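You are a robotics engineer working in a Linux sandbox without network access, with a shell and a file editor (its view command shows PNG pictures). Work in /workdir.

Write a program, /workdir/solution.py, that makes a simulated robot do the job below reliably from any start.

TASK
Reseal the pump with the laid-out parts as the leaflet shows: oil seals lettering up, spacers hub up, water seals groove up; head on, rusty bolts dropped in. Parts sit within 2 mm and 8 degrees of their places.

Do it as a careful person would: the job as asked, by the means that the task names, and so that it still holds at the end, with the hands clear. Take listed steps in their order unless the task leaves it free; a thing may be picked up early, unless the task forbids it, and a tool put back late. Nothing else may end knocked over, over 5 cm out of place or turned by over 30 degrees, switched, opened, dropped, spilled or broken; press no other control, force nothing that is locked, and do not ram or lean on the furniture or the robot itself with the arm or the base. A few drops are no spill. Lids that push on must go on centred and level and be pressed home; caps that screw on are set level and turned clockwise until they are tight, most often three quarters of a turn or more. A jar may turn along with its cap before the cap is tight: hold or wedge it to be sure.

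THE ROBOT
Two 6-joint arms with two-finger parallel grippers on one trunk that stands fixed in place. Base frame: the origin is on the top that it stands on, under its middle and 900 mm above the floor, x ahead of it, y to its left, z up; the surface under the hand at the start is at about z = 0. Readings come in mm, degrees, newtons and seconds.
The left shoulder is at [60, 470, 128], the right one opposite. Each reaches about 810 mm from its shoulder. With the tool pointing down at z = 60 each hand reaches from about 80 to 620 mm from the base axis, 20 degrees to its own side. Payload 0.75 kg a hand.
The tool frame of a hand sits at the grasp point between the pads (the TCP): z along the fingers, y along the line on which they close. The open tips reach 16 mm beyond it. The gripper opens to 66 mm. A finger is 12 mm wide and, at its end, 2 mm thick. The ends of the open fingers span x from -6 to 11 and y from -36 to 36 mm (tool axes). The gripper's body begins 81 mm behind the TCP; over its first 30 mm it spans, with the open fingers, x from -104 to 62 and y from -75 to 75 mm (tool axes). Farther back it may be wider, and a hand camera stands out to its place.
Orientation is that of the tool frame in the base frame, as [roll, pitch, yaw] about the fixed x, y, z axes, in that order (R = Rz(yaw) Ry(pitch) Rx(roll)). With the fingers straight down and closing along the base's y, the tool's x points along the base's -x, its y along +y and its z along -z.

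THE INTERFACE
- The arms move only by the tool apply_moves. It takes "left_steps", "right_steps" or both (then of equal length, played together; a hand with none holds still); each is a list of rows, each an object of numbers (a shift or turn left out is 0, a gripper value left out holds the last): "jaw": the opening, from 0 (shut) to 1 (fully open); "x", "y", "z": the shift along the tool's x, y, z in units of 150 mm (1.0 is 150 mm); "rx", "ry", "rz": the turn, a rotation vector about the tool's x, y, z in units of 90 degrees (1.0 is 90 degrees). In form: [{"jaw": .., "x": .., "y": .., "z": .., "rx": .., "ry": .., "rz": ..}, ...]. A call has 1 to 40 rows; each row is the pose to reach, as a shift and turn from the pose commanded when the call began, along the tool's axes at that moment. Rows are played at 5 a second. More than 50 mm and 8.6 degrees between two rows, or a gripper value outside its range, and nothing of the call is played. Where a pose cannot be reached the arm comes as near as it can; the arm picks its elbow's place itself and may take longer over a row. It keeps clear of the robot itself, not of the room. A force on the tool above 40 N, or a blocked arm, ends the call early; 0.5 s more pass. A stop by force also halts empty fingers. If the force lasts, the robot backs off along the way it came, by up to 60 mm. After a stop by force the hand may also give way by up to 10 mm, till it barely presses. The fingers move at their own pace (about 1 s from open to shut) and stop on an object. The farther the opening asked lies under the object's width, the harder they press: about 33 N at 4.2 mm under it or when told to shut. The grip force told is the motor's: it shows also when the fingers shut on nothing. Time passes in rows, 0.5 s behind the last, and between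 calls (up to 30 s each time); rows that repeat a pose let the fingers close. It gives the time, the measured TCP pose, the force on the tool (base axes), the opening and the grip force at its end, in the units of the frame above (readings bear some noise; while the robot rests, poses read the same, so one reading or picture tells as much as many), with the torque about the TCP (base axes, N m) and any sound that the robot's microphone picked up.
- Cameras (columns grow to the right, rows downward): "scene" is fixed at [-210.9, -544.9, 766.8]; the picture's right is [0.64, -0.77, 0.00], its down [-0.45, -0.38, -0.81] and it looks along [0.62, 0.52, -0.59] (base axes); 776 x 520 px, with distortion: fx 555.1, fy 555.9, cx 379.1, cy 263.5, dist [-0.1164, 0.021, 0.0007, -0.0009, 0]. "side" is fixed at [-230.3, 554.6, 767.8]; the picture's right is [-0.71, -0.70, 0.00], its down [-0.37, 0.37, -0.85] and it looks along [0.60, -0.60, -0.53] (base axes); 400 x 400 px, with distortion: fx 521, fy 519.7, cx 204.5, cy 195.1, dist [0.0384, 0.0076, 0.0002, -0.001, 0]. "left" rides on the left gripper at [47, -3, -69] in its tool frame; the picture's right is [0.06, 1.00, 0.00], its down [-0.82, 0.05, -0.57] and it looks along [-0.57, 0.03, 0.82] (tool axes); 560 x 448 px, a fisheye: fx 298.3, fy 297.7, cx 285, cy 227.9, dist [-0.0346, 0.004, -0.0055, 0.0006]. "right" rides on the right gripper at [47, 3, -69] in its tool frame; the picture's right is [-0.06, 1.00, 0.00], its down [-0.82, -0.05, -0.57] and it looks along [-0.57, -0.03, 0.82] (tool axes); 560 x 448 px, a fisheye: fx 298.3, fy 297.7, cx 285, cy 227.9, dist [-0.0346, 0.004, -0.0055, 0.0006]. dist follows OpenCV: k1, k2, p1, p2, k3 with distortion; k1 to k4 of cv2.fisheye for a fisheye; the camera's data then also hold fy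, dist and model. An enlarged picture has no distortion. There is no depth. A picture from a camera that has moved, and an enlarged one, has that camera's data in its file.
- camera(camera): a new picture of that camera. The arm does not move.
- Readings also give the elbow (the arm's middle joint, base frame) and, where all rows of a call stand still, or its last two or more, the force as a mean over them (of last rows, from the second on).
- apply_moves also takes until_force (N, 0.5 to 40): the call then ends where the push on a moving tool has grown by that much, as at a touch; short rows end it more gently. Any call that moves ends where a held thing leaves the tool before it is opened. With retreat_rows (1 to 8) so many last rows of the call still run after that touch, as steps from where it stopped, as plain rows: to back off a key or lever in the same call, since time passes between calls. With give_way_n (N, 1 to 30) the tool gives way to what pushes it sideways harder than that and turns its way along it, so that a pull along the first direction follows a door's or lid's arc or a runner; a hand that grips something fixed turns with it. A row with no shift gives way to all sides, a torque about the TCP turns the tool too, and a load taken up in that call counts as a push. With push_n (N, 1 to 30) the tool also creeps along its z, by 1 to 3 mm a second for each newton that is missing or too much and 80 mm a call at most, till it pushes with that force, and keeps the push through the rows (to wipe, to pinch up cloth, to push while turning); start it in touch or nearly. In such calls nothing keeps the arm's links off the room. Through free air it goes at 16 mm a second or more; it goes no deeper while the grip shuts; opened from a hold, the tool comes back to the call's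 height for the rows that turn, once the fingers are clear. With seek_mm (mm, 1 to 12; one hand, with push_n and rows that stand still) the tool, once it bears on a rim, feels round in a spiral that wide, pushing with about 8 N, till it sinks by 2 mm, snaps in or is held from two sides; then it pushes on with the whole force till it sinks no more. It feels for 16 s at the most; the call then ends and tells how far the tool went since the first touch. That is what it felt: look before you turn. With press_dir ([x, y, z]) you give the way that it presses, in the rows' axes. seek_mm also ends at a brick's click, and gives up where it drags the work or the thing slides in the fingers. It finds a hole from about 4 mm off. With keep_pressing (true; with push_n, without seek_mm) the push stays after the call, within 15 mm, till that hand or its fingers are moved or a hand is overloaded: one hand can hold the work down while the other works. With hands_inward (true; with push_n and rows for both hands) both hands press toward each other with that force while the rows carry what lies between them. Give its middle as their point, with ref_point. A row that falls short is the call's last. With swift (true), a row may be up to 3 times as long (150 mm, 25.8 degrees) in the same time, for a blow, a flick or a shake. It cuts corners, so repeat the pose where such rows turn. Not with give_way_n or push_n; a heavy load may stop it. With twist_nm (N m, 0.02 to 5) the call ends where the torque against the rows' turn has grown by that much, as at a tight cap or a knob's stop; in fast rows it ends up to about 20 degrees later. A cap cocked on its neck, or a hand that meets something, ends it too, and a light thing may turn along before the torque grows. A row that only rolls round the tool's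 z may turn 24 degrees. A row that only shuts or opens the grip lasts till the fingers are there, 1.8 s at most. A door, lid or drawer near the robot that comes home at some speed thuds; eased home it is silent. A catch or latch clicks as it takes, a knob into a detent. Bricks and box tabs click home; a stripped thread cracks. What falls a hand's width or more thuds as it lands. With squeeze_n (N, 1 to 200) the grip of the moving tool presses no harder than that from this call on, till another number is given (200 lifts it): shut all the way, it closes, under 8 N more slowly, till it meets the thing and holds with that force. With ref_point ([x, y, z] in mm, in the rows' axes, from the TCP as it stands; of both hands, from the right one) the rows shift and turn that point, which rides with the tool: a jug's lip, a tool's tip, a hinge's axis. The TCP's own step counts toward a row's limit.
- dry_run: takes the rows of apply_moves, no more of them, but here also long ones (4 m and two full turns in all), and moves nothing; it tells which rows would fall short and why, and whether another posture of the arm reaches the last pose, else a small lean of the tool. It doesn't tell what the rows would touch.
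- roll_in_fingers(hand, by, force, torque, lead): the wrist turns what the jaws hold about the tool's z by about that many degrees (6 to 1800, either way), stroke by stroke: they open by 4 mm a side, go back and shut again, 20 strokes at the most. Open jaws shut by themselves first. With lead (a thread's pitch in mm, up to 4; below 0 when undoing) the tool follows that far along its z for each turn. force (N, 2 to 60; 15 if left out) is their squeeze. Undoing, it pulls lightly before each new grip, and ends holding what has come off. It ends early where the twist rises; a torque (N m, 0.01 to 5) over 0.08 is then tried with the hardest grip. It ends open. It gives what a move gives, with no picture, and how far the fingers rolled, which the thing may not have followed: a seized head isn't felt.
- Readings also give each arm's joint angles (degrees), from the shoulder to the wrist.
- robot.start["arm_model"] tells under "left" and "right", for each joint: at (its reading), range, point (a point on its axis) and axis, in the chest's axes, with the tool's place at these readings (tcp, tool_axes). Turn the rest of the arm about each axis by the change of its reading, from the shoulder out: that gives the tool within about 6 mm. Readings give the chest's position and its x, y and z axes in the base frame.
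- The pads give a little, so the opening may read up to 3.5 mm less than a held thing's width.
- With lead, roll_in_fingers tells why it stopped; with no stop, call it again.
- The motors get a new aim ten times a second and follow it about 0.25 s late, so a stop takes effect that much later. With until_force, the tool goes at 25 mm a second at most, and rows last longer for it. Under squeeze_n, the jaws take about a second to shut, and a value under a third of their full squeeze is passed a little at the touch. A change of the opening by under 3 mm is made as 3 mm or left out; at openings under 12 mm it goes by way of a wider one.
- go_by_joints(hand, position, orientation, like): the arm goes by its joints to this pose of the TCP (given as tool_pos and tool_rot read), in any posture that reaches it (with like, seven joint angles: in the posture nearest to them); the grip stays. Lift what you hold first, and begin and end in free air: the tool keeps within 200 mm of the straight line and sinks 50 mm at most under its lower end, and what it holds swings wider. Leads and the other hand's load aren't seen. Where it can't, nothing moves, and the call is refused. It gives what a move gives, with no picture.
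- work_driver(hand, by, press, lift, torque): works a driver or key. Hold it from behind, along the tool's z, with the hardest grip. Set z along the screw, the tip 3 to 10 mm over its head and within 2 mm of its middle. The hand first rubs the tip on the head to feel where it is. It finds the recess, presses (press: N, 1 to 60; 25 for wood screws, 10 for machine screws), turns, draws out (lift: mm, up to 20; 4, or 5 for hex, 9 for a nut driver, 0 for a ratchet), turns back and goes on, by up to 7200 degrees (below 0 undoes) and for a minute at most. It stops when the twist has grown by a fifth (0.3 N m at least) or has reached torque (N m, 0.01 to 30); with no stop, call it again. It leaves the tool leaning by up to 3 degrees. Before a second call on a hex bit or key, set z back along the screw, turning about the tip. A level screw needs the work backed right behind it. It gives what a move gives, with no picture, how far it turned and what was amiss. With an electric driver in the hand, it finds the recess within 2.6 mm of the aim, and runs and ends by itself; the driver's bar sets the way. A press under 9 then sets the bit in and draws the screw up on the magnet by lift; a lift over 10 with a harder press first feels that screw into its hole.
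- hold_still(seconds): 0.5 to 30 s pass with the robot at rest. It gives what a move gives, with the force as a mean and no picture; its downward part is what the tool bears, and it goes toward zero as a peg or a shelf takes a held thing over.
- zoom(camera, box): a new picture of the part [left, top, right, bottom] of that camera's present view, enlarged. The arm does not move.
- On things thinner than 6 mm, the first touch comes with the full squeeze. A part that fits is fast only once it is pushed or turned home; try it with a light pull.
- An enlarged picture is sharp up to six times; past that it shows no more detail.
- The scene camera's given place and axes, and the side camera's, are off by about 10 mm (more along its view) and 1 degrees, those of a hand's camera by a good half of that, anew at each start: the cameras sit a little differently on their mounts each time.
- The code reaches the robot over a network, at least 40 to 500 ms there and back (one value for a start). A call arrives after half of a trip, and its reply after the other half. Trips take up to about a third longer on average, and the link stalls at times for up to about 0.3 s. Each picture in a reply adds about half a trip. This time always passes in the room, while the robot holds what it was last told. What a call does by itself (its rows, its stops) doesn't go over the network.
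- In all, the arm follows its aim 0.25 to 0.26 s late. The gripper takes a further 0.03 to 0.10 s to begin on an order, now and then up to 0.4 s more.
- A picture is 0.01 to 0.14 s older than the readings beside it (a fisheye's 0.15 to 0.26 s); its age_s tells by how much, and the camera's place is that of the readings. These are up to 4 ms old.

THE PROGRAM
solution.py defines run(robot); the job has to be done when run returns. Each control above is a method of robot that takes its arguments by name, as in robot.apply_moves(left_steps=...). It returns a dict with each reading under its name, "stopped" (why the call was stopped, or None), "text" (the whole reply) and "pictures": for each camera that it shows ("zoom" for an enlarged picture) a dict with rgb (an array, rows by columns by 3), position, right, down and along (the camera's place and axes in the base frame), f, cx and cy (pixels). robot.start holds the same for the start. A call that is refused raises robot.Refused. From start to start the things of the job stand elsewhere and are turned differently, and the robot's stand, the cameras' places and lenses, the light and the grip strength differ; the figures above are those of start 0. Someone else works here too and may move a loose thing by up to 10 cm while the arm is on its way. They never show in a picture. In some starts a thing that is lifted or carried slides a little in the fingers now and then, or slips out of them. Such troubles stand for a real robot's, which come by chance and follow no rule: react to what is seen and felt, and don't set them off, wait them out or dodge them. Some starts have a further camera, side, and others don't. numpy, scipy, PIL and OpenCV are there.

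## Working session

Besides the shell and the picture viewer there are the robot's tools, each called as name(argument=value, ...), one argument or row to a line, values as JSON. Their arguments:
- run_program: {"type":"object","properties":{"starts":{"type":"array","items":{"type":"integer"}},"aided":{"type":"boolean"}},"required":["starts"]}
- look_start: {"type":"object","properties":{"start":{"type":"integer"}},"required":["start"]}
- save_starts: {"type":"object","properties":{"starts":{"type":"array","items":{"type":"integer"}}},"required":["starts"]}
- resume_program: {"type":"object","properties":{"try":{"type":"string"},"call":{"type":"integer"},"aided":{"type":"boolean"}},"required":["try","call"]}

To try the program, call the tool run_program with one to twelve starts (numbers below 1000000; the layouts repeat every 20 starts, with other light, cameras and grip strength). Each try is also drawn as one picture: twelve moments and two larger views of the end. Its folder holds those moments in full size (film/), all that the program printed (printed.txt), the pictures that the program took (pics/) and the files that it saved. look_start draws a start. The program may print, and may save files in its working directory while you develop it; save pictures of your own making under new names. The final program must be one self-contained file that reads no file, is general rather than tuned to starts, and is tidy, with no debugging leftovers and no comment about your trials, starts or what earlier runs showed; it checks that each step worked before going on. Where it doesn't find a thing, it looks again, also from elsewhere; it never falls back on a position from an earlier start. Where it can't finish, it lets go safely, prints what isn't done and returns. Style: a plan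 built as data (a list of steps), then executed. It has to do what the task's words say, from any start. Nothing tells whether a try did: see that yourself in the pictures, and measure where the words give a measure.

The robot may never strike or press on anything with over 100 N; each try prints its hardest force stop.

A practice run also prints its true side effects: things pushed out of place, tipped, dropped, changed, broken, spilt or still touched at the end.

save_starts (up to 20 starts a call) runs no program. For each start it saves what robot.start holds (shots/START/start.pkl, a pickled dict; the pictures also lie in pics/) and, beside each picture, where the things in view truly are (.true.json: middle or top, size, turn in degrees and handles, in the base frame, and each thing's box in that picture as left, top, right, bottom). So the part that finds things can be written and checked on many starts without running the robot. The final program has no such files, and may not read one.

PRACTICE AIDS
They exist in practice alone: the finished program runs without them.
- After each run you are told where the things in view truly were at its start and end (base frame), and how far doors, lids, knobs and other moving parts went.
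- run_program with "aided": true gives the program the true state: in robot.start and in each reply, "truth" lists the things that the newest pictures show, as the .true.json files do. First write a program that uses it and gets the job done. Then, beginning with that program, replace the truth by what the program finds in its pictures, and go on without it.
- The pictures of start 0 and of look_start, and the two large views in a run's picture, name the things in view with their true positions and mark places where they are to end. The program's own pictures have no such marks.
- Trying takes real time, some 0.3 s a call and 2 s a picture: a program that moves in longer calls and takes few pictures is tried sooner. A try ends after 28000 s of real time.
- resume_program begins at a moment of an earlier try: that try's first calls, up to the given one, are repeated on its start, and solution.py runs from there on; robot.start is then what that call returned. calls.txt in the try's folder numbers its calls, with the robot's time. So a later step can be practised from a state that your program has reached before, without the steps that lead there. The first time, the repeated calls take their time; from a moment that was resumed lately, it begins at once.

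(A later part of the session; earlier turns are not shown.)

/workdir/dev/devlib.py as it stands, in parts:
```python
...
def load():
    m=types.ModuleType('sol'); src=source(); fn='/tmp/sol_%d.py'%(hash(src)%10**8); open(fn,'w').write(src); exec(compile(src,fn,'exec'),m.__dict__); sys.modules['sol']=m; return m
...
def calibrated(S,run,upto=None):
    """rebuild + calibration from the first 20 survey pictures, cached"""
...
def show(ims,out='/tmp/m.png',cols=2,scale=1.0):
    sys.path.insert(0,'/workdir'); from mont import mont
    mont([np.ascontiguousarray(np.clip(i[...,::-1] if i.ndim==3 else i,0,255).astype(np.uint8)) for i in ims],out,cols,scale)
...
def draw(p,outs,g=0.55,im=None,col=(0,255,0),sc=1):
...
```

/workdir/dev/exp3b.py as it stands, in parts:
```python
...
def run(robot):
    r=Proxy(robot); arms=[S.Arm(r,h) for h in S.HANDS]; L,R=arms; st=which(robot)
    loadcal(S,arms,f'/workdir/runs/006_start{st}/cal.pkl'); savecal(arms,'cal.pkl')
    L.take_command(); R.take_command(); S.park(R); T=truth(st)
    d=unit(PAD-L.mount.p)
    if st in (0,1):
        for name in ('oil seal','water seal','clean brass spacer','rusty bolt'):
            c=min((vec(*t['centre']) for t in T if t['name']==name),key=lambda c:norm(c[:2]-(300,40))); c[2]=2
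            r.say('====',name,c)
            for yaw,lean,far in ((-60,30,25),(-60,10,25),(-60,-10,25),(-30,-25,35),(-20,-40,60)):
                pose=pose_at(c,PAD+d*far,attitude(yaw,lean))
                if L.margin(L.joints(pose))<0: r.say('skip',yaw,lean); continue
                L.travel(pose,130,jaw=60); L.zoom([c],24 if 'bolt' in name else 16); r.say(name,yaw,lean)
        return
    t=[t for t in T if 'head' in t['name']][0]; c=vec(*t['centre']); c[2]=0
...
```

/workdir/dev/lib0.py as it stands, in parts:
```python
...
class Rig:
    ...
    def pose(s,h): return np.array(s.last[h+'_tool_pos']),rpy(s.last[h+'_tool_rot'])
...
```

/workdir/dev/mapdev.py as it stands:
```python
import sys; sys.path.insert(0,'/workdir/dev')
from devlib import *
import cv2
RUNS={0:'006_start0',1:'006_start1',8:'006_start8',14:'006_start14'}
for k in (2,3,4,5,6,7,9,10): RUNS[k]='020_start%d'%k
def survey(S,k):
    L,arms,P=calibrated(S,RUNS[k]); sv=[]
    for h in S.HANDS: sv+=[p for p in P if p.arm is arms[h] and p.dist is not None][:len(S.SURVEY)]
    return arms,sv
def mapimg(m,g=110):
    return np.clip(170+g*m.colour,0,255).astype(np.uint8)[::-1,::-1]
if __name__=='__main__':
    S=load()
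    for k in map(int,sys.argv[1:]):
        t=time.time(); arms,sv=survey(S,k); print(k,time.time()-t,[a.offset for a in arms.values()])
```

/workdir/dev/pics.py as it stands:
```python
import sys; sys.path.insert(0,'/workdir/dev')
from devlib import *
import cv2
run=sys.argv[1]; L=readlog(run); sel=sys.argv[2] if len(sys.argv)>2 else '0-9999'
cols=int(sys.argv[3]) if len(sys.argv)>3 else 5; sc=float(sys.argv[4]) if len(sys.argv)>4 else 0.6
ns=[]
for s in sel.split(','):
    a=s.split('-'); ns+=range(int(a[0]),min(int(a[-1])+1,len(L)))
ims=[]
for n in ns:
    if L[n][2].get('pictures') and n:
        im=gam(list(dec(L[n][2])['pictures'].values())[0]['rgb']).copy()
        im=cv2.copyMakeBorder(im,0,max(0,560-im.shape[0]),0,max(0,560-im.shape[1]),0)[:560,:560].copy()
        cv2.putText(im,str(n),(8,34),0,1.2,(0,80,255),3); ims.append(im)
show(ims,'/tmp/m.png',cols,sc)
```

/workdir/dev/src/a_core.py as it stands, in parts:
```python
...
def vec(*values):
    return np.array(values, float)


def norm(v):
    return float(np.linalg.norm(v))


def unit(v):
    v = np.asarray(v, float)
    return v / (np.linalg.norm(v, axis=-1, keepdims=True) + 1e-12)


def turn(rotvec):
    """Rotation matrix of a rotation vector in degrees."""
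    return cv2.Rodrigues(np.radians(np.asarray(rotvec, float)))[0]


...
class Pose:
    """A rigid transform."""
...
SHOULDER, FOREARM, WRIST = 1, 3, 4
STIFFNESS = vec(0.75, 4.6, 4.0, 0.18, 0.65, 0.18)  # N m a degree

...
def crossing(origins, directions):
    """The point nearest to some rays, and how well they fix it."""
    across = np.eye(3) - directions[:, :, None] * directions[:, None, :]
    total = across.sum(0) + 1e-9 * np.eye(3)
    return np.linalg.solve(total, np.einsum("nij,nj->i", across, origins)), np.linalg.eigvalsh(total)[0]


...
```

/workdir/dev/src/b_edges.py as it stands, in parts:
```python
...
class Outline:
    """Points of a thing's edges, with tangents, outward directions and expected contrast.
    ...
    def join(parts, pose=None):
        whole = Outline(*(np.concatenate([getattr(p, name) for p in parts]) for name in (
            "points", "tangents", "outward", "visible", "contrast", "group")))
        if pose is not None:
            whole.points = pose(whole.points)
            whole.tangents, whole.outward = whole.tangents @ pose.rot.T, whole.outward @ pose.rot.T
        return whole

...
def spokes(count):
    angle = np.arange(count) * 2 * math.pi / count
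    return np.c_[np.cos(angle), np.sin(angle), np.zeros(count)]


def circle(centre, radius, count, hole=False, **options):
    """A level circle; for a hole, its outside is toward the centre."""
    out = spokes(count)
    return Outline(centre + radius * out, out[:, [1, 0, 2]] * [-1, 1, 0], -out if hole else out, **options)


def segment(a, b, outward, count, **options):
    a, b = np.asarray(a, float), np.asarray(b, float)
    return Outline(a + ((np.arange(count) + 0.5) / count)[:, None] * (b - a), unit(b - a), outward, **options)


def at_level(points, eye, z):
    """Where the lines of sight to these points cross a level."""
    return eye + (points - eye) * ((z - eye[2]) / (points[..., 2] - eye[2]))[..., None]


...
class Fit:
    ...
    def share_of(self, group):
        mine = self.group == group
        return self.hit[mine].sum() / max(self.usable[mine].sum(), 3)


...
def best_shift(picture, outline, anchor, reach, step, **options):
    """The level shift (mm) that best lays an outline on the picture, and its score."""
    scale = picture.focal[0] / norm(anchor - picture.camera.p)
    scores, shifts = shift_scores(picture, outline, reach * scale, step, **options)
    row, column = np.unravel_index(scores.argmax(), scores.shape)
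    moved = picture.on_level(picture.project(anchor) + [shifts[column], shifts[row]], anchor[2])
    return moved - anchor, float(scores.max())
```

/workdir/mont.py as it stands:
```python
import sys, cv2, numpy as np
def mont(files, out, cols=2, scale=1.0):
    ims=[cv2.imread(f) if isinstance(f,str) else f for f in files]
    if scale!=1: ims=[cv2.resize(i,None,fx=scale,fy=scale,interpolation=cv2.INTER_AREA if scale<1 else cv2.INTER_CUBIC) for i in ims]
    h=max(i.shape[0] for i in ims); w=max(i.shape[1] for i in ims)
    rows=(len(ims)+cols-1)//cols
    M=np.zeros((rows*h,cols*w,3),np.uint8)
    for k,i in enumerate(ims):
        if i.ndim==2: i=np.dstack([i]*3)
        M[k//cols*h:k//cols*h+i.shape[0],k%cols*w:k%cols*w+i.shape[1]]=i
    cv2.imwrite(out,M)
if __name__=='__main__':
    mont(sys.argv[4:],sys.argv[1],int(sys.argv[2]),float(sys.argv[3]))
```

View /tmp/m.png

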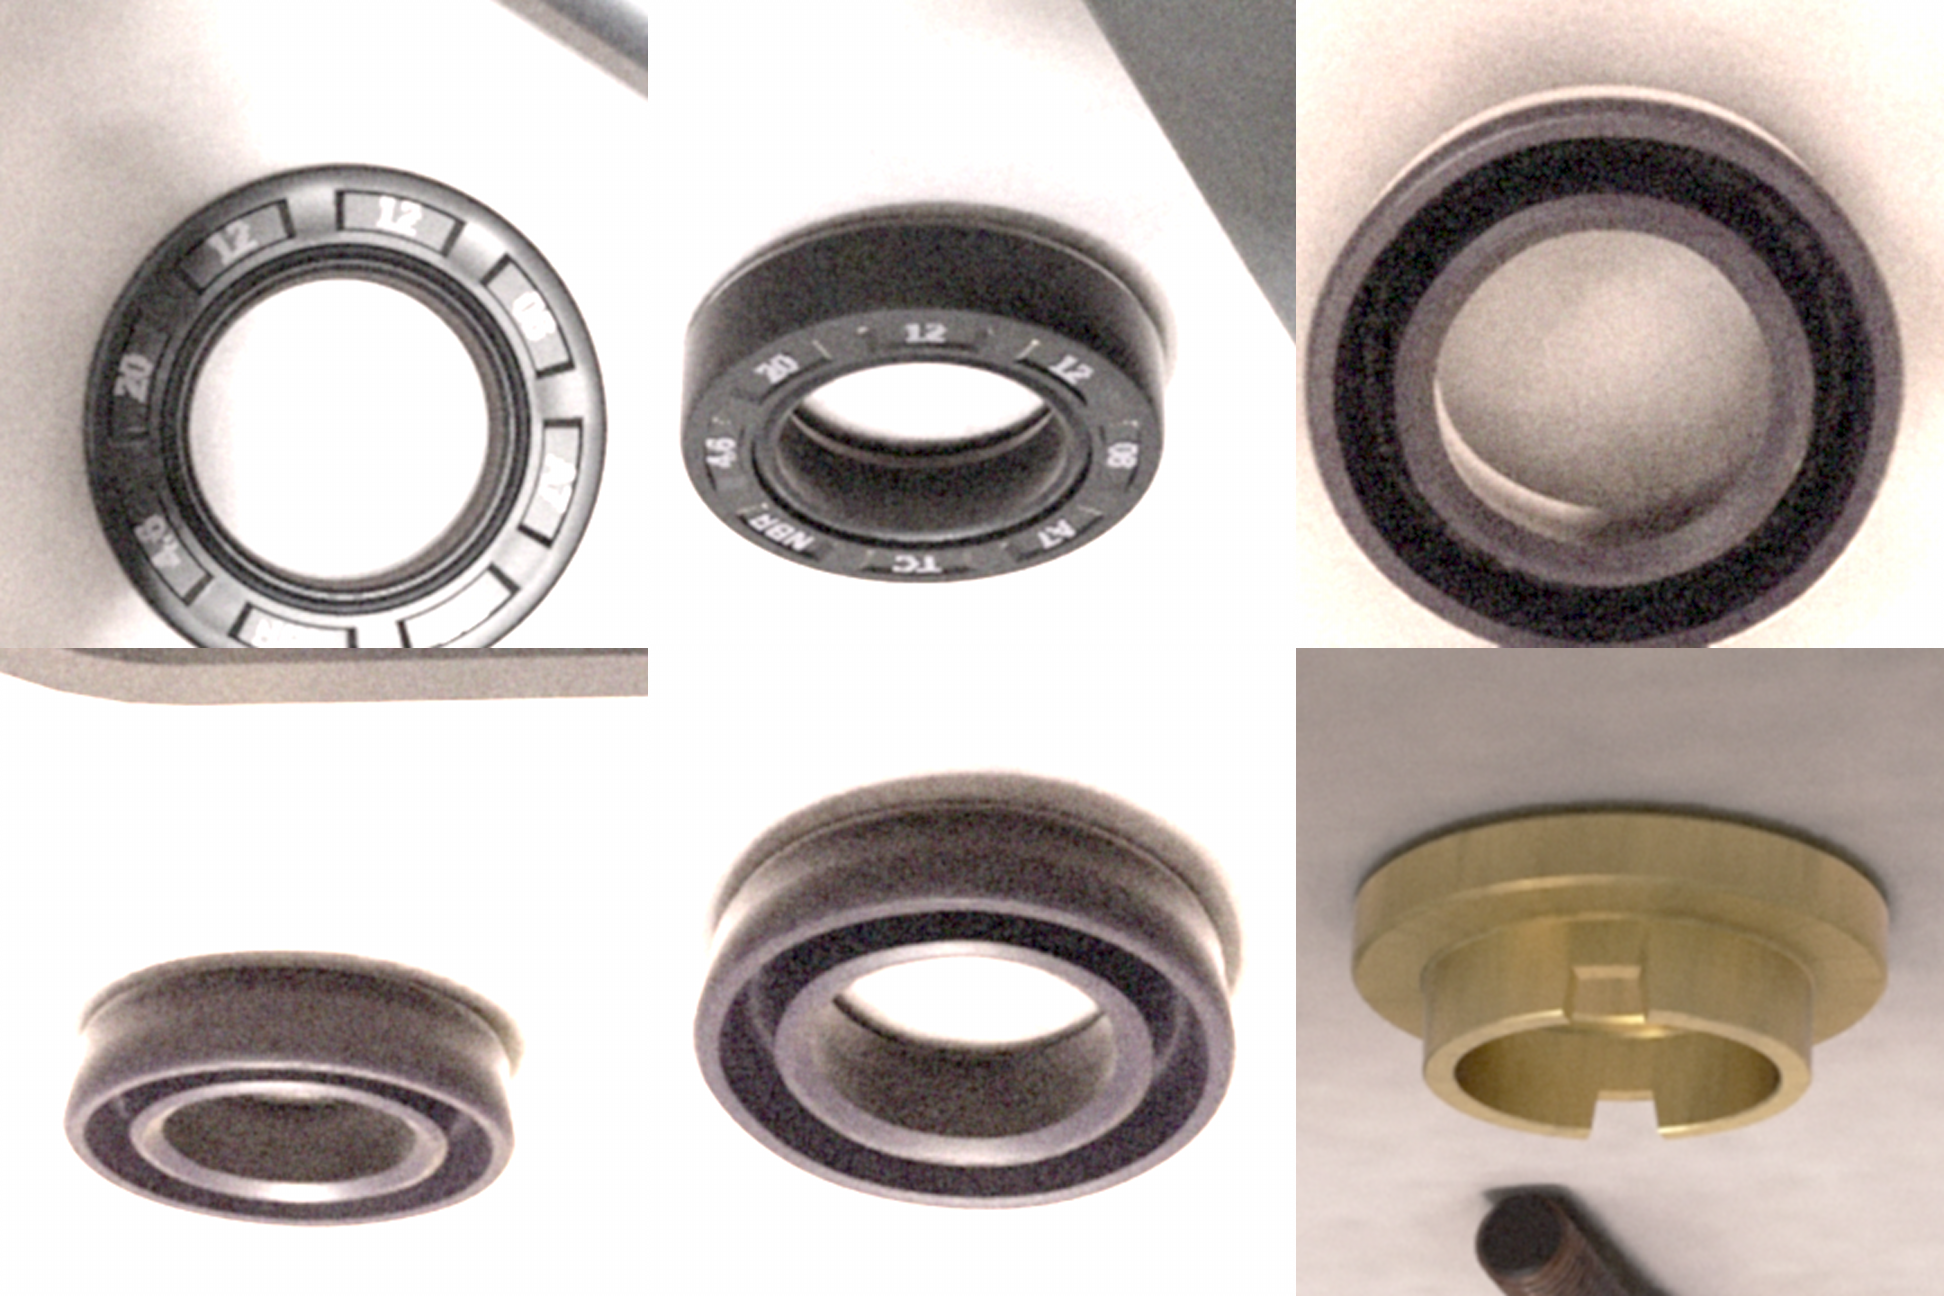

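```bash
cd /workdir; cat > dev/src/c_parts.py <<'E'
# ---------------------------------------------------------------- the parts' shapes

PLUNGER_RADIUS = 6.0
PLUNGERS = vec((0, -30, 14.5), (0, 0, 21.5), (0, 30, 18))
HOLES = vec((22, -54, 0), (22, 54, 0), (-22, -54, 0), (-22, 54, 0), (-22, 0, 0))
HOLE_RADIUS = 3.0
BOSS_HEIGHT = 24.0

# Rings as stacked tubes: the outer wall and the bore, each from (radius, z) up to (radius, z).
TUBES = {
    "oil seal": vec([[(10.0, 0.0), (10.0, 4.6)], [(6.1, 0.0), (6.1, 4.4)]]),
    "water seal": vec([[(10.0, 0.0), (10.5, 5.2)], [(6.2, 0.0), (6.1, 5.0)]]),
    "spacer": vec([[(13.0, 0.0), (13.0, 2.9)], [(6.35, 0.0), (6.35, 2.9)]],
                  [[(9.2, 2.9), (9.2, 8.3)], [(7.9, 2.9), (7.9, 8.3)]]),
}
GROOVE = vec((9.5, 5.3), (7.3, 5.3))


def radial(points):
    return np.hypot(points[..., 0], points[..., 1])


def hidden_by(tubes, points, eye):
    """Which points are hidden from an eye above by upright tubes round the origin."""
    hidden = np.zeros(len(points), bool)
    for foot, top in tubes.transpose(0, 2, 1, 3):
        for (outer, z), (inner, _) in np.linspace(foot, top, 5):
            r = radial(at_level(points, eye, z))
            hidden |= (z > points[:, 2] + 0.6) & (r < outer - 0.05) & (r > inner + 0.05)
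    return hidden


def ring_outline(shape, pose, picture, count=48):
    """A ring's rims; group 0 is its contour, 1 its bore's contour, 2 the creases, 3 the groove."""
    eye, tubes = pose.inv()(picture.camera.p), TUBES[shape]
    dark = 0 if shape == "spacer" else 1
    facing = spokes(count) @ eye
    parts = []
    for level, tube in enumerate(tubes):
        for hole, wall in enumerate(tube):
            flare = (wall[1, 0] - wall[0, 0]) / (wall[1, 1] - wall[0, 1])
            wall_seen = (facing > wall[0, 0] + flare * eye[2]) != hole
            for top, (radius, z) in enumerate(wall):
                rim = circle(z * UP, radius, count, hole)
                contour = (wall_seen != top) & (level == 0)
                rim.visible = (wall_seen | (top == 1)) & ~hidden_by(tubes, rim.points, eye)
                if dark:
                    rim.visible &= contour
                rim.contrast, rim.group = contour * dark, np.where(contour, hole, 2)
                parts.append(rim)
    if shape == "water seal":
        parts += [circle(z * UP, radius, count, hole, contrast=1, group=3) for hole, (radius, z) in enumerate(GROOVE)]
    return Outline.join(parts, pose)


def tilted(x):
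    """A pose from three shifts and two tilts."""
    return Pose(x[:3], turn((x[3], x[4], 0)))


def holes_outline(pose, height=0.0, radius=HOLE_RADIUS):
    return Outline.join([circle(hole + height * UP, radius, 24, contrast=1, group=k)
                         for k, hole in enumerate(HOLES)], pose)


def plunger_outline(top, picture, length=10.0):
    """The face, the chamfer's foot and the flanks of a plunger."""
    toward = unit((picture.camera.p - top) * [1, 1, 0])
    side = np.cross(UP, toward)
    parts = [circle(top, 5.2, 36), circle(top - 0.8 * UP, PLUNGER_RADIUS, 36, group=1)]
    for s in (side, -side):
        parts.append(segment(top + PLUNGER_RADIUS * s - UP, top + PLUNGER_RADIUS * s - length * UP, s, 10, group=2))
    return Outline.join(parts)
E
cat > dev/fitshape.py <<'E'
import sys; sys.path.insert(0,'/workdir/dev')
from mapdev import *
S=load(); from sol import *
ims=[]
for shape,run,ns,g in (('oil seal','014_start0',(5,7,9,11,13),(355,96,0)),('water seal','014_start1',(11,13,15,17),(370,56,0)),('spacer','014_start0',(21,23,25,27),(289,25,0)),('spacer','014_start1',(19,21,23),(457,35,0))):
    L,arms,P=calibrated(S,run); P=[p for p in P if p.n in ns]; g=vec(*g); base=S.TUBES[shape].copy(); gb=S.GROOVE.copy(); Y=float(shape=='spacer')
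    cs=[]
    for p in P:
        d,sc=best_shift(p,ring_outline(shape,Pose(g,np.eye(3)),p),g,8,3,yellow=Y)
        f=Fit([p],lambda x,p:ring_outline(shape,tilted(x),p),np.r_[g+d,0,0],[2,2,3,.1,.1],yellow=Y); cs.append(f.x[:3]); print(shape,p.n,f.x,round(sc,2),round(f.share,2))
    c,_=crossing(np.array([p.camera.p for p in P]),np.array([unit(c-p.camera.p) for p,c in zip(P,cs)])); print('triangulated',c,[round(norm(np.cross(unit(k-p.camera.p),c-p.camera.p)),2) for p,k in zip(P,cs)])
    n=base.size
    def model(x,p):
        S.TUBES[shape]=base+x[:n].reshape(base.shape); S.GROOVE=gb+x[n:n+4].reshape(2,2); i=P.index(p); e=x[n+7+3*i:n+10+3*i]
        return ring_outline(shape,Pose(x[n+4:n+7]+e,np.eye(3)),p)
    sp=np.full(base.shape,0.4); sp[0,0,0,1]=0.01
    x0=np.r_[np.zeros(n+4),c,np.concatenate([np.cross(np.cross(unit(k-p.camera.p),k-c),unit(k-p.camera.p)) for p,k in zip(P,cs)])]
    f=Fit(P,model,x0,np.r_[sp.ravel(),[.4]*4,[1,1,1],[.15]*3*len(P)],reaches=(8,6,4,3,3),yellow=Y,prior=np.r_[x0[:n+7],np.zeros(3*len(P))])
    print(S.TUBES[shape].reshape(-1,4).tolist() and np.round(base+f.x[:n].reshape(base.shape),2).reshape(-1,4).tolist(),gb+f.x[n:n+4].reshape(2,2) if 'water' in shape else '',f.x[n+4:n+7],f.share,[round(f.share_of(k),2) for k in range(4)]); print(' dev',f.deviation[:n+7])
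    ims+=[draw(p,model(f.x,p)) for p in P[1:4:2]]; S.TUBES[shape]=base; S.GROOVE=gb
show(ims,cols=4,scale=0.85)
E
python dev/fitshape.py
```

```text
oil seal 5 [355.6   94.68  -0.55  -0.     0.  ] 0.98 0.53
oil seal 7 [355.71  94.4   -2.56   0.     0.  ] 0.9 0.66
oil seal 9 [354.44  95.66  -0.25   0.     0.  ] 0.99 0.56
oil seal 11 [354.88  95.74  -0.87  -0.     0.  ] 0.94 0.54
oil seal 13 [353.03  96.68  -0.37  -0.     0.  ] 0.6 0.71
triangulated [355.51  95.14  -1.52] [0.44, 0.47, 0.48, 0.28, 0.83]
[[10.16, -0.0, 10.06, 4.71], [5.88, -0.1, 5.97, 4.57]]  [355.5   94.8   -1.68] 0.5868905492935926 [np.float64(0.54), np.float64(0.64), np.float64(0.0), np.float64(0.0)]
 dev [0.06 0.01 0.03 0.12 0.03 0.15 0.05 0.12 0.4  0.4  0.4  0.4  0.11 0.09 0.17]
water seal 11 [369.47  55.09   1.25   0.     0.  ] 0.75 0.64
water seal 13 [369.19  55.91   1.22  -0.     0.  ] 0.91 0.7
water seal 15 [368.76  56.1    1.     0.01  -0.  ] 0.92 0.67
water seal 17 [368.01  56.63   0.57   0.    -0.  ] 0.75 0.48
triangulated [369.83  55.34  -0.04] [0.61, 0.24, 0.16, 0.71]
[[9.77, 0.0, 10.61, 5.3], [6.37, -0.09, 5.98, 4.87]] [[9.63 5.43]
 [7.44 5.23]] [369.82  55.15  -0.04] 0.6739138020298171 [np.float64(0.54), np.float64(0.6), np.float64(0.0), np.float64(0.77)]
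 dev [0.1  0.01 0.04 0.15 0.12 0.19 0.05 0.15 0.03 0.13 0.02 0.13 0.14 0.12 0.21]
spacer 21 [290.09  23.76  -0.39  -0.01  -0.  ] 0.89 0.69
spacer 23 [290.01  23.56  -0.53  -0.    -0.01] 0.83 0.63
spacer 25 [290.7   23.96  -0.47   0.    -0.  ] 0.66 0.52
spacer 27 [291.6   24.27  -0.77  -0.     0.  ] 0.62 0.45
triangulated [289.85  24.26   0.16] [0.35, 0.3, 0.1, 0.52]
[[12.88, 0.0, 12.91, 2.91], [6.54, -0.29, 6.69, 2.64], [9.12, 2.84, 9.22, 8.03], [7.88, 2.95, 7.94, 8.08]]  [289.82  24.25   0.26] 0.7360403235408609 [np.float64(0.76), np.float64(0.74), np.float64(0.73), np.float64(0.0)]
 dev [0.05 0.01 0.03 0.08 0.05 0.11 0.03 0.08 0.06 0.12 0.02 0.07 0.06 0.1  0.02 0.07 0.4  0.4  0.4  0.4  0.14 0.11 0.17]
spacer 19 [456.67  33.47   0.9   -0.01  -0.  ] 0.84 0.67
spacer 21 [457.08  34.23   0.     0.     0.  ] 0.82 0.53
spacer 23 [457.98  34.35  -0.01   0.01   0.01] 0.71 0.52
triangulated [456.41  34.43   0.89] [0.8, 0.34, 0.49]
[[12.89, 0.0, 12.95, 2.94], [6.47, -0.16, 6.71, 2.69], [9.58, 3.28, 9.21, 8.12], [7.67, 2.74, 7.93, 8.09]]  [456.4   34.41   0.93] 0.8078481810291103 [np.float64(0.92), np.float64(0.61), np.float64(0.8), np.float64(0.0)]
 dev [0.06 0.01 0.04 0.07 0.1  0.13 0.06 0.1  0.06 0.09 0.03 0.07 0.08 0.1  0.03 0.07 0.4  0.4  0.4  0.4  0.21 0.15 0.2 ]
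```

View /tmp/m.png

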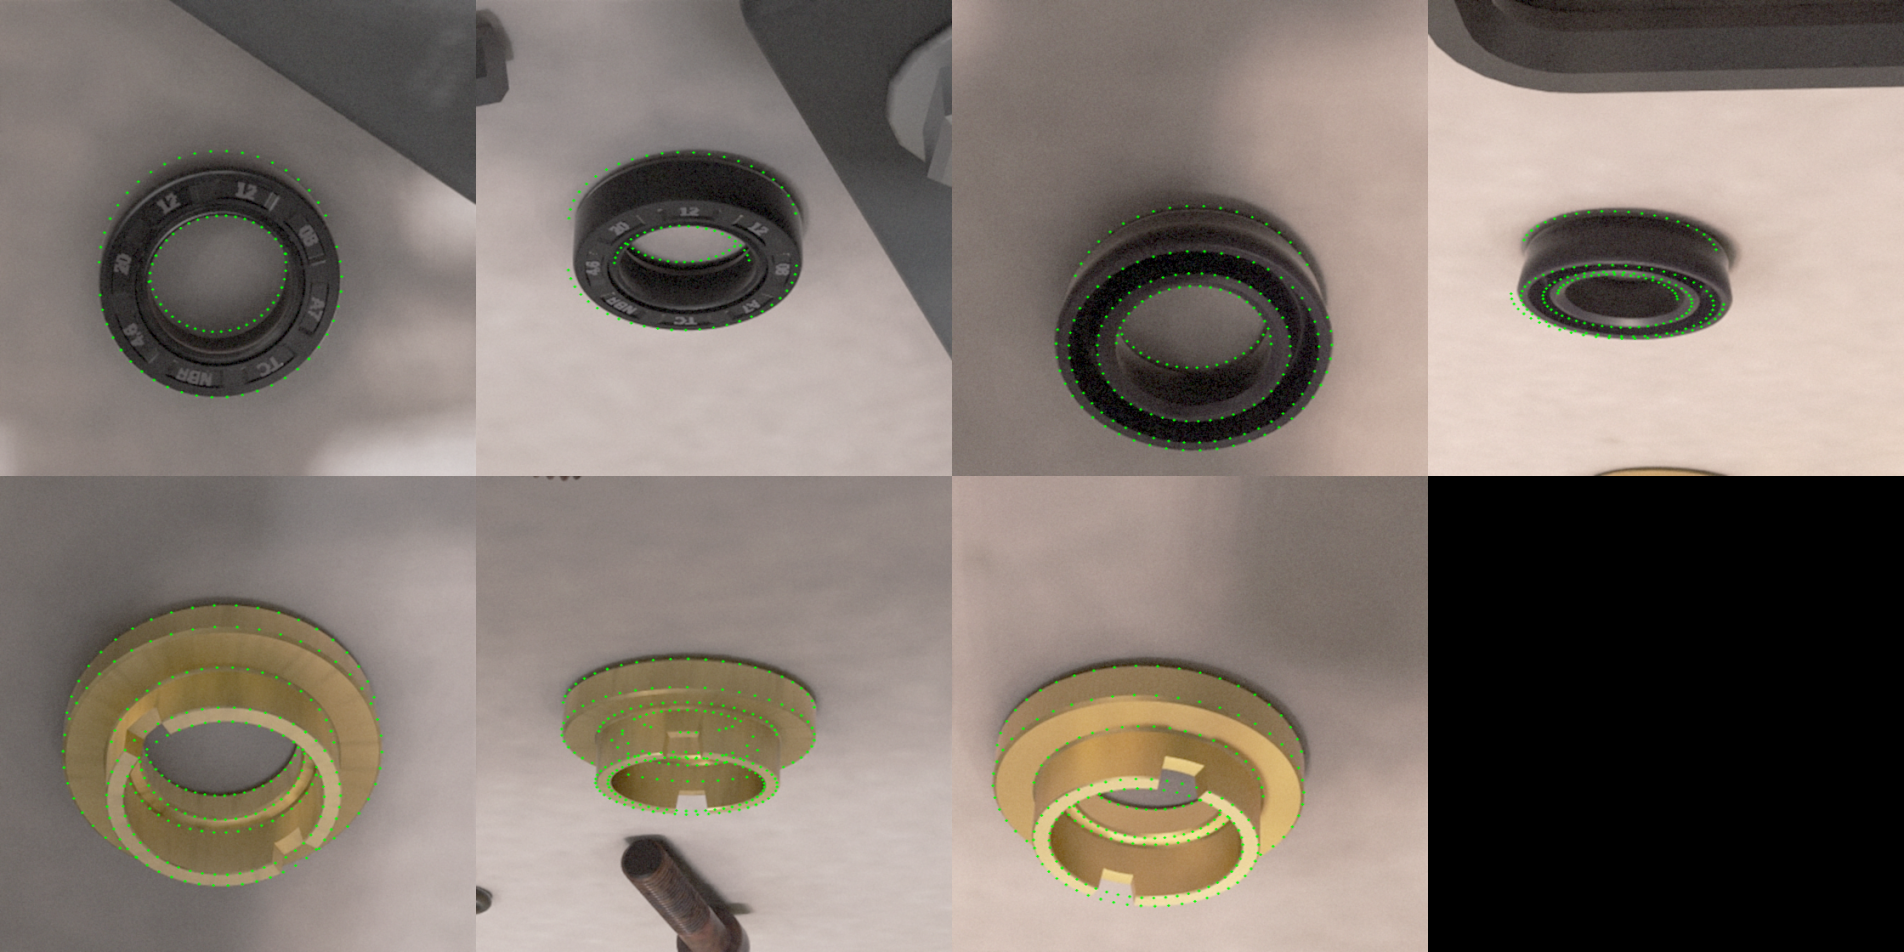

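```bash
cd /workdir; python - <<'E'
import re
f='dev/src/c_parts.py'; s=open(f).read()
s=s.replace("np.linspace(foot, top, 5)","np.linspace(foot, top, 9)")
s=s.replace("def ring_outline(shape, pose, picture, count=48):\n    \"\"\"A ring's rims; group 0 is its contour, 1 its bore's contour, 2 the creases, 3 the groove.\"\"\"",
"def ring_outline(shape, pose, picture, feet=True, count=48):\n    \"\"\"A ring's rims; group 0 is its contour, 1 its bore's contour, 2 the creases, 3 the groove.\n\n    A dark ring's foot is lost in its own shadow where it lies on something.\n    \"\"\"")
s=s.replace("                    rim.visible &= contour\n","                    rim.visible &= contour & (feet or top == 1)\n")
open(f,'w').write(s)
f='dev/fitshape.py'; s=open(f).read()
s=s.replace("ring_outline(shape,tilted(x),p)","ring_outline(shape,tilted(x),p,False)").replace("np.eye(3)),p)\n    sp","np.eye(3)),p,False)\n    sp").replace("[.15]*3*len(P)","[.4]*3*len(P)")
s=s.replace("    n=base.size","    n=base.size; along=[unit(c-p.camera.p) for p in P]").replace("e=x[n+7+3*i:n+10+3*i]","e=x[n+7+3*i:n+10+3*i]; e=e-0.7*along[i]*(e@along[i])")
open(f,'w').write(s)
E
python dev/fitshape.py
```

```text
oil seal 5 [355.6   94.69  -0.55  -0.     0.  ] 0.98 0.8
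oil seal 7 [354.75  95.2    0.17  -0.    -0.  ] 0.9 0.69
oil seal 9 [355.62  94.41  -2.01   0.     0.01] 0.99 0.94
oil seal 11 [355.62  95.38  -1.38   0.     0.01] 0.94 0.83
oil seal 13 [352.7   96.68  -0.28  -0.     0.  ] 0.6 0.73
triangulated [355.45  95.11  -1.4 ] [0.44, 0.45, 0.4, 0.32, 0.79]
[[10.0, 0.0, 10.06, 4.59], [6.1, 0.0, 5.93, 4.41]]  [355.5   95.06  -1.41] 0.8300188625137451 [np.float64(0.92), np.float64(0.72), np.float64(0.0), np.float64(0.0)]
 dev [0.4  0.01 0.03 0.28 0.4  0.4  0.04 0.28 0.4  0.4  0.4  0.4  0.26 0.2  0.42]
water seal 11 [369.48  55.09   1.24   0.     0.  ] 0.75 0.76
water seal 13 [369.2  55.9   1.2  -0.   -0. ] 0.91 0.8
water seal 15 [368.75  56.09   1.01   0.01  -0.  ] 0.92 0.76
water seal 17 [368.68  56.4    0.36   0.     0.01] 0.75 0.51
triangulated [369.8   55.36   0.03] [0.6, 0.22, 0.14, 0.68]
[[10.0, 0.0, 10.55, 5.37], [6.2, 0.0, 5.99, 4.84]] [[9.62 5.4 ]
 [7.45 5.19]] [369.78  55.36   0.01] 0.8799193579440683 [np.float64(0.87), np.float64(0.69), np.float64(0.0), np.float64(0.93)]
 dev [0.4  0.01 0.06 0.21 0.4  0.4  0.05 0.21 0.04 0.2  0.03 0.2  0.33 0.26 0.4 ]
spacer 21 [290.09  23.76  -0.39  -0.01  -0.  ] 0.89 0.69
spacer 23 [290.01  23.56  -0.52  -0.    -0.01] 0.83 0.64
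spacer 25 [290.7   23.96  -0.47   0.    -0.  ] 0.7 0.54
spacer 27 [291.63  24.26  -0.78  -0.     0.  ] 0.68 0.5
triangulated [289.85  24.26   0.16] [0.35, 0.3, 0.1, 0.52]
[[12.88, 0.0, 12.9, 2.88], [6.52, -0.28, 6.69, 2.62], [9.11, 2.8, 9.21, 8.02], [7.88, 2.9, 7.92, 8.06]]  [289.84  24.31   0.33] 0.7914692356447799 [np.float64(0.82), np.float64(0.9), np.float64(0.77), np.float64(0.0)]
 dev [0.06 0.01 0.05 0.07 0.06 0.11 0.04 0.08 0.06 0.11 0.04 0.07 0.06 0.1  0.03 0.07 0.4  0.4  0.4  0.4  0.32 0.25 0.36]
spacer 19 [456.67  33.47   0.9   -0.01  -0.  ] 0.84 0.67
spacer 21 [457.06  34.24   0.01  -0.     0.  ] 0.84 0.55
spacer 23 [457.99  34.34  -0.02   0.01   0.01] 0.79 0.57
triangulated [456.41  34.43   0.89] [0.8, 0.34, 0.49]
[[12.91, 0.0, 12.96, 2.92], [6.44, -0.17, 6.69, 2.67], [9.6, 3.28, 9.2, 8.09], [7.64, 2.73, 7.92, 8.06]]  [456.42  34.44   0.99] 0.8458541230887491 [np.float64(0.92), np.float64(0.97), np.float64(0.82), np.float64(0.0)]
 dev [0.08 0.01 0.06 0.07 0.11 0.13 0.08 0.11 0.06 0.08 0.04 0.07 0.08 0.1  0.04 0.07 0.4  0.4  0.4  0.4  0.43 0.31 0.38]
```

```bash
cd /workdir; python - <<'E'
f='dev/src/c_parts.py'; s=open(f).read()
a=s.index('TUBES = {'); b=s.index('def radial')
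s=s[:a]+'''TUBES = {
    "oil seal": vec([[(10.0, 0.1), (10.0, 4.55)], [(6.0, 0.0), (5.92, 4.35)]]),
    "water seal": vec([[(9.8, 0.0), (10.5, 5.3)], [(6.3, 0.0), (5.96, 4.8)]]),
    "spacer": vec([[(12.9, 0.1), (12.95, 2.9)], [(6.5, 0.0), (6.65, 2.7)]],
                  [[(9.25, 2.95), (9.2, 8.1)], [(7.85, 2.95), (7.92, 8.1)]]),
}
GROOVE = vec((9.58, 5.3), (7.42, 5.2))


'''+s[b:]
open(f,'w').write(s)
f='dev/src/a_core.py'; s=open(f).read()
s=s.replace("STIFFNESS = vec(0.75, 4.6, 4.0, 0.18, 0.65, 0.18)","STIFFNESS = vec(0.75, 3.6, 3.8, 1.0, 1.5, 0.5)")
open(f,'w').write(s)
E
python dev/pics.py 007_start0 3,15,17,19,30-37 4 0.8; cat runs/007_start0/out.txt | head -20
```

```text
[1] right [ 371. -260.    4.] 30 0 margin 44.34367438922587 tip [ 363.99 -263.78   26.56]
[3] right [ 371. -260.    4.] 30 -35 margin -5.290698703835659 tip [ 342.65 -275.94   25.3 ]
[3] right [ 265. -181.    3.] 30 0 margin 42.728265705076026 tip [ 257.99 -184.78   25.56]
[5] right [ 265. -181.    3.] 30 -35 margin 13.654983169480612 tip [ 236.65 -196.94   24.3 ]
[7] right [ 211. -197.    3.] 30 0 margin 40.31723180128844 tip [ 203.99 -200.78   25.56]
[9] right [ 211. -197.    3.] 30 -35 margin 21.099206898810365 tip [ 182.65 -212.94   24.3 ]
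[11] right [343. -88.   3.] 30 0 margin 42.02624254947299 tip [335.99 -91.78  25.56]
[13] right [550. -29.  24.] 45 -25 margin 38.09907709428563 tip [502.09 -75.71  82.43]
[15] right [550. -29.  24.] 80 -30 margin 31.3304252124123 tip [536.71 -99.51  76.37]
[17] right [550. -29.  24.] 0 -20 margin 20.13241707727203 tip [474.18 -27.97 102.05]
[20] left [439.  29.   4.] -45 0 margin 17.556976172882884 tip [431.24  34.02  25.94]
[22] left [439.  29.   4.] -45 -35 margin 8.597204997026957 tip [413.23  50.39  23.5 ]
[24] left [350.  10.   4.] -90 0 margin 28.128406702110198 tip [348.06  19.03  25.94]
[26] left [350.  10.   4.] -90 -35 margin 23.419367714884487 tip [346.9   43.35  23.5 ]
[28] left [390. 210.  85.] -90 0 margin 47.10994940976599 tip [385.35 235.6  137.65]
[30] left [390. 210.  85.] 0 25 margin 16.881592978618087 tip [388.46 204.57 153.49]
[32] left [390. 180.  88.] -90 0 margin 49.59073992368454 tip [388.06 189.03 109.94]
[34] left [390. 210.  88.] 0 -35 margin 37.80895765506409 tip [347.74 206.12 111.97]
```

View /tmp/m.png

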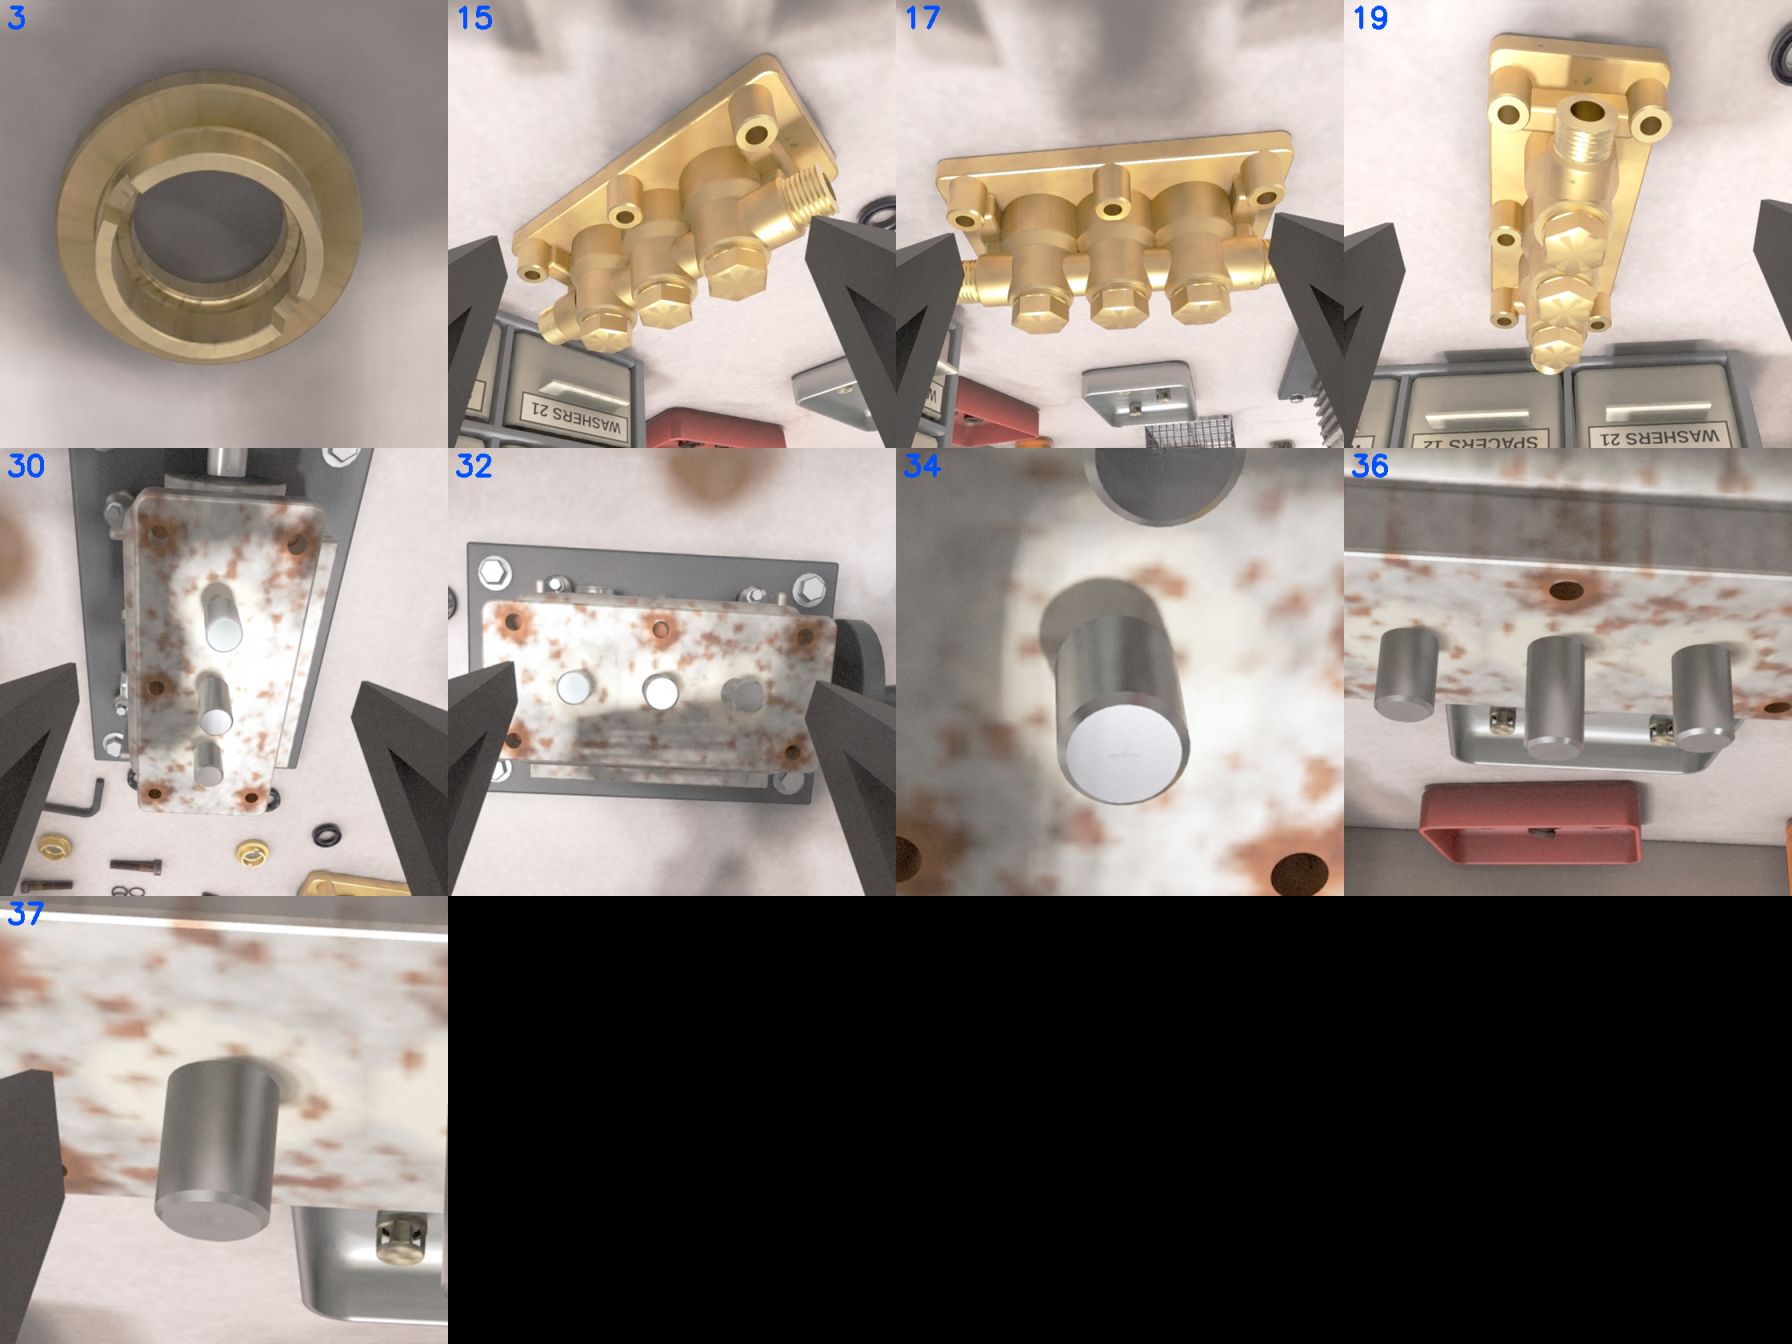

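```bash
cd /workdir; python dev/pics.py 018_start0 1-14 3 1.0; cp /tmp/m.png /tmp/a.png; python dev/pics.py 019_start8 1-14 3 1.0; python mont.py /tmp/m.png 1 1.0 /tmp/a.png /tmp/m.png; head -5 runs/018_start0/out.txt runs/019_start8/out.txt
```

```text
==> runs/018_start0/out.txt <==
[5] head [549.9  -29.94 -98.04] 0.4432936761321293 0.34957653284072876
[5] grasp (0, -42, -15, -10) [ 50.56  49.42  57.08 -27.27  31.26  45.01]
[8] held 26.2 [-2.2  -1.65 36.6 ]
[10] STOPPED stopped in row 6 (left hand): the force on the tool passed its limit at 40 N (the readings are from after the stop); the commanded pose is now the measured one
[11] RESULT run1 dq [ 0.06 -1.36  1.93  0.14  0.33 -1.65] err [  0.06  14.64  -1.29  -6.86 -11.35   7.07] F [3.1, -4.9, -0.9] head [544.95 -23.96   1.22]

==> runs/019_start8/out.txt <==
[5] head [516.53 109.01 -88.76] 0.197206130830778 0.29203134775161743
[5] grasp (0, -30, 0, 0) [ 46.65  35.88  74.86 -31.04  53.09  59.52]
[8] held 25.4 [-0.23 -0.1  37.06]
[10] === reach 537 [ 51.99  29.23  86.71 -35.12  51.91  70.31]
[11] (0, -2, -0.9) q [ 0.02 -0.22  0.92  0.14] extra [-2.02 -0.68 -0.92 -0.14] F [0.0, 1.2, -16.0] z 1
```

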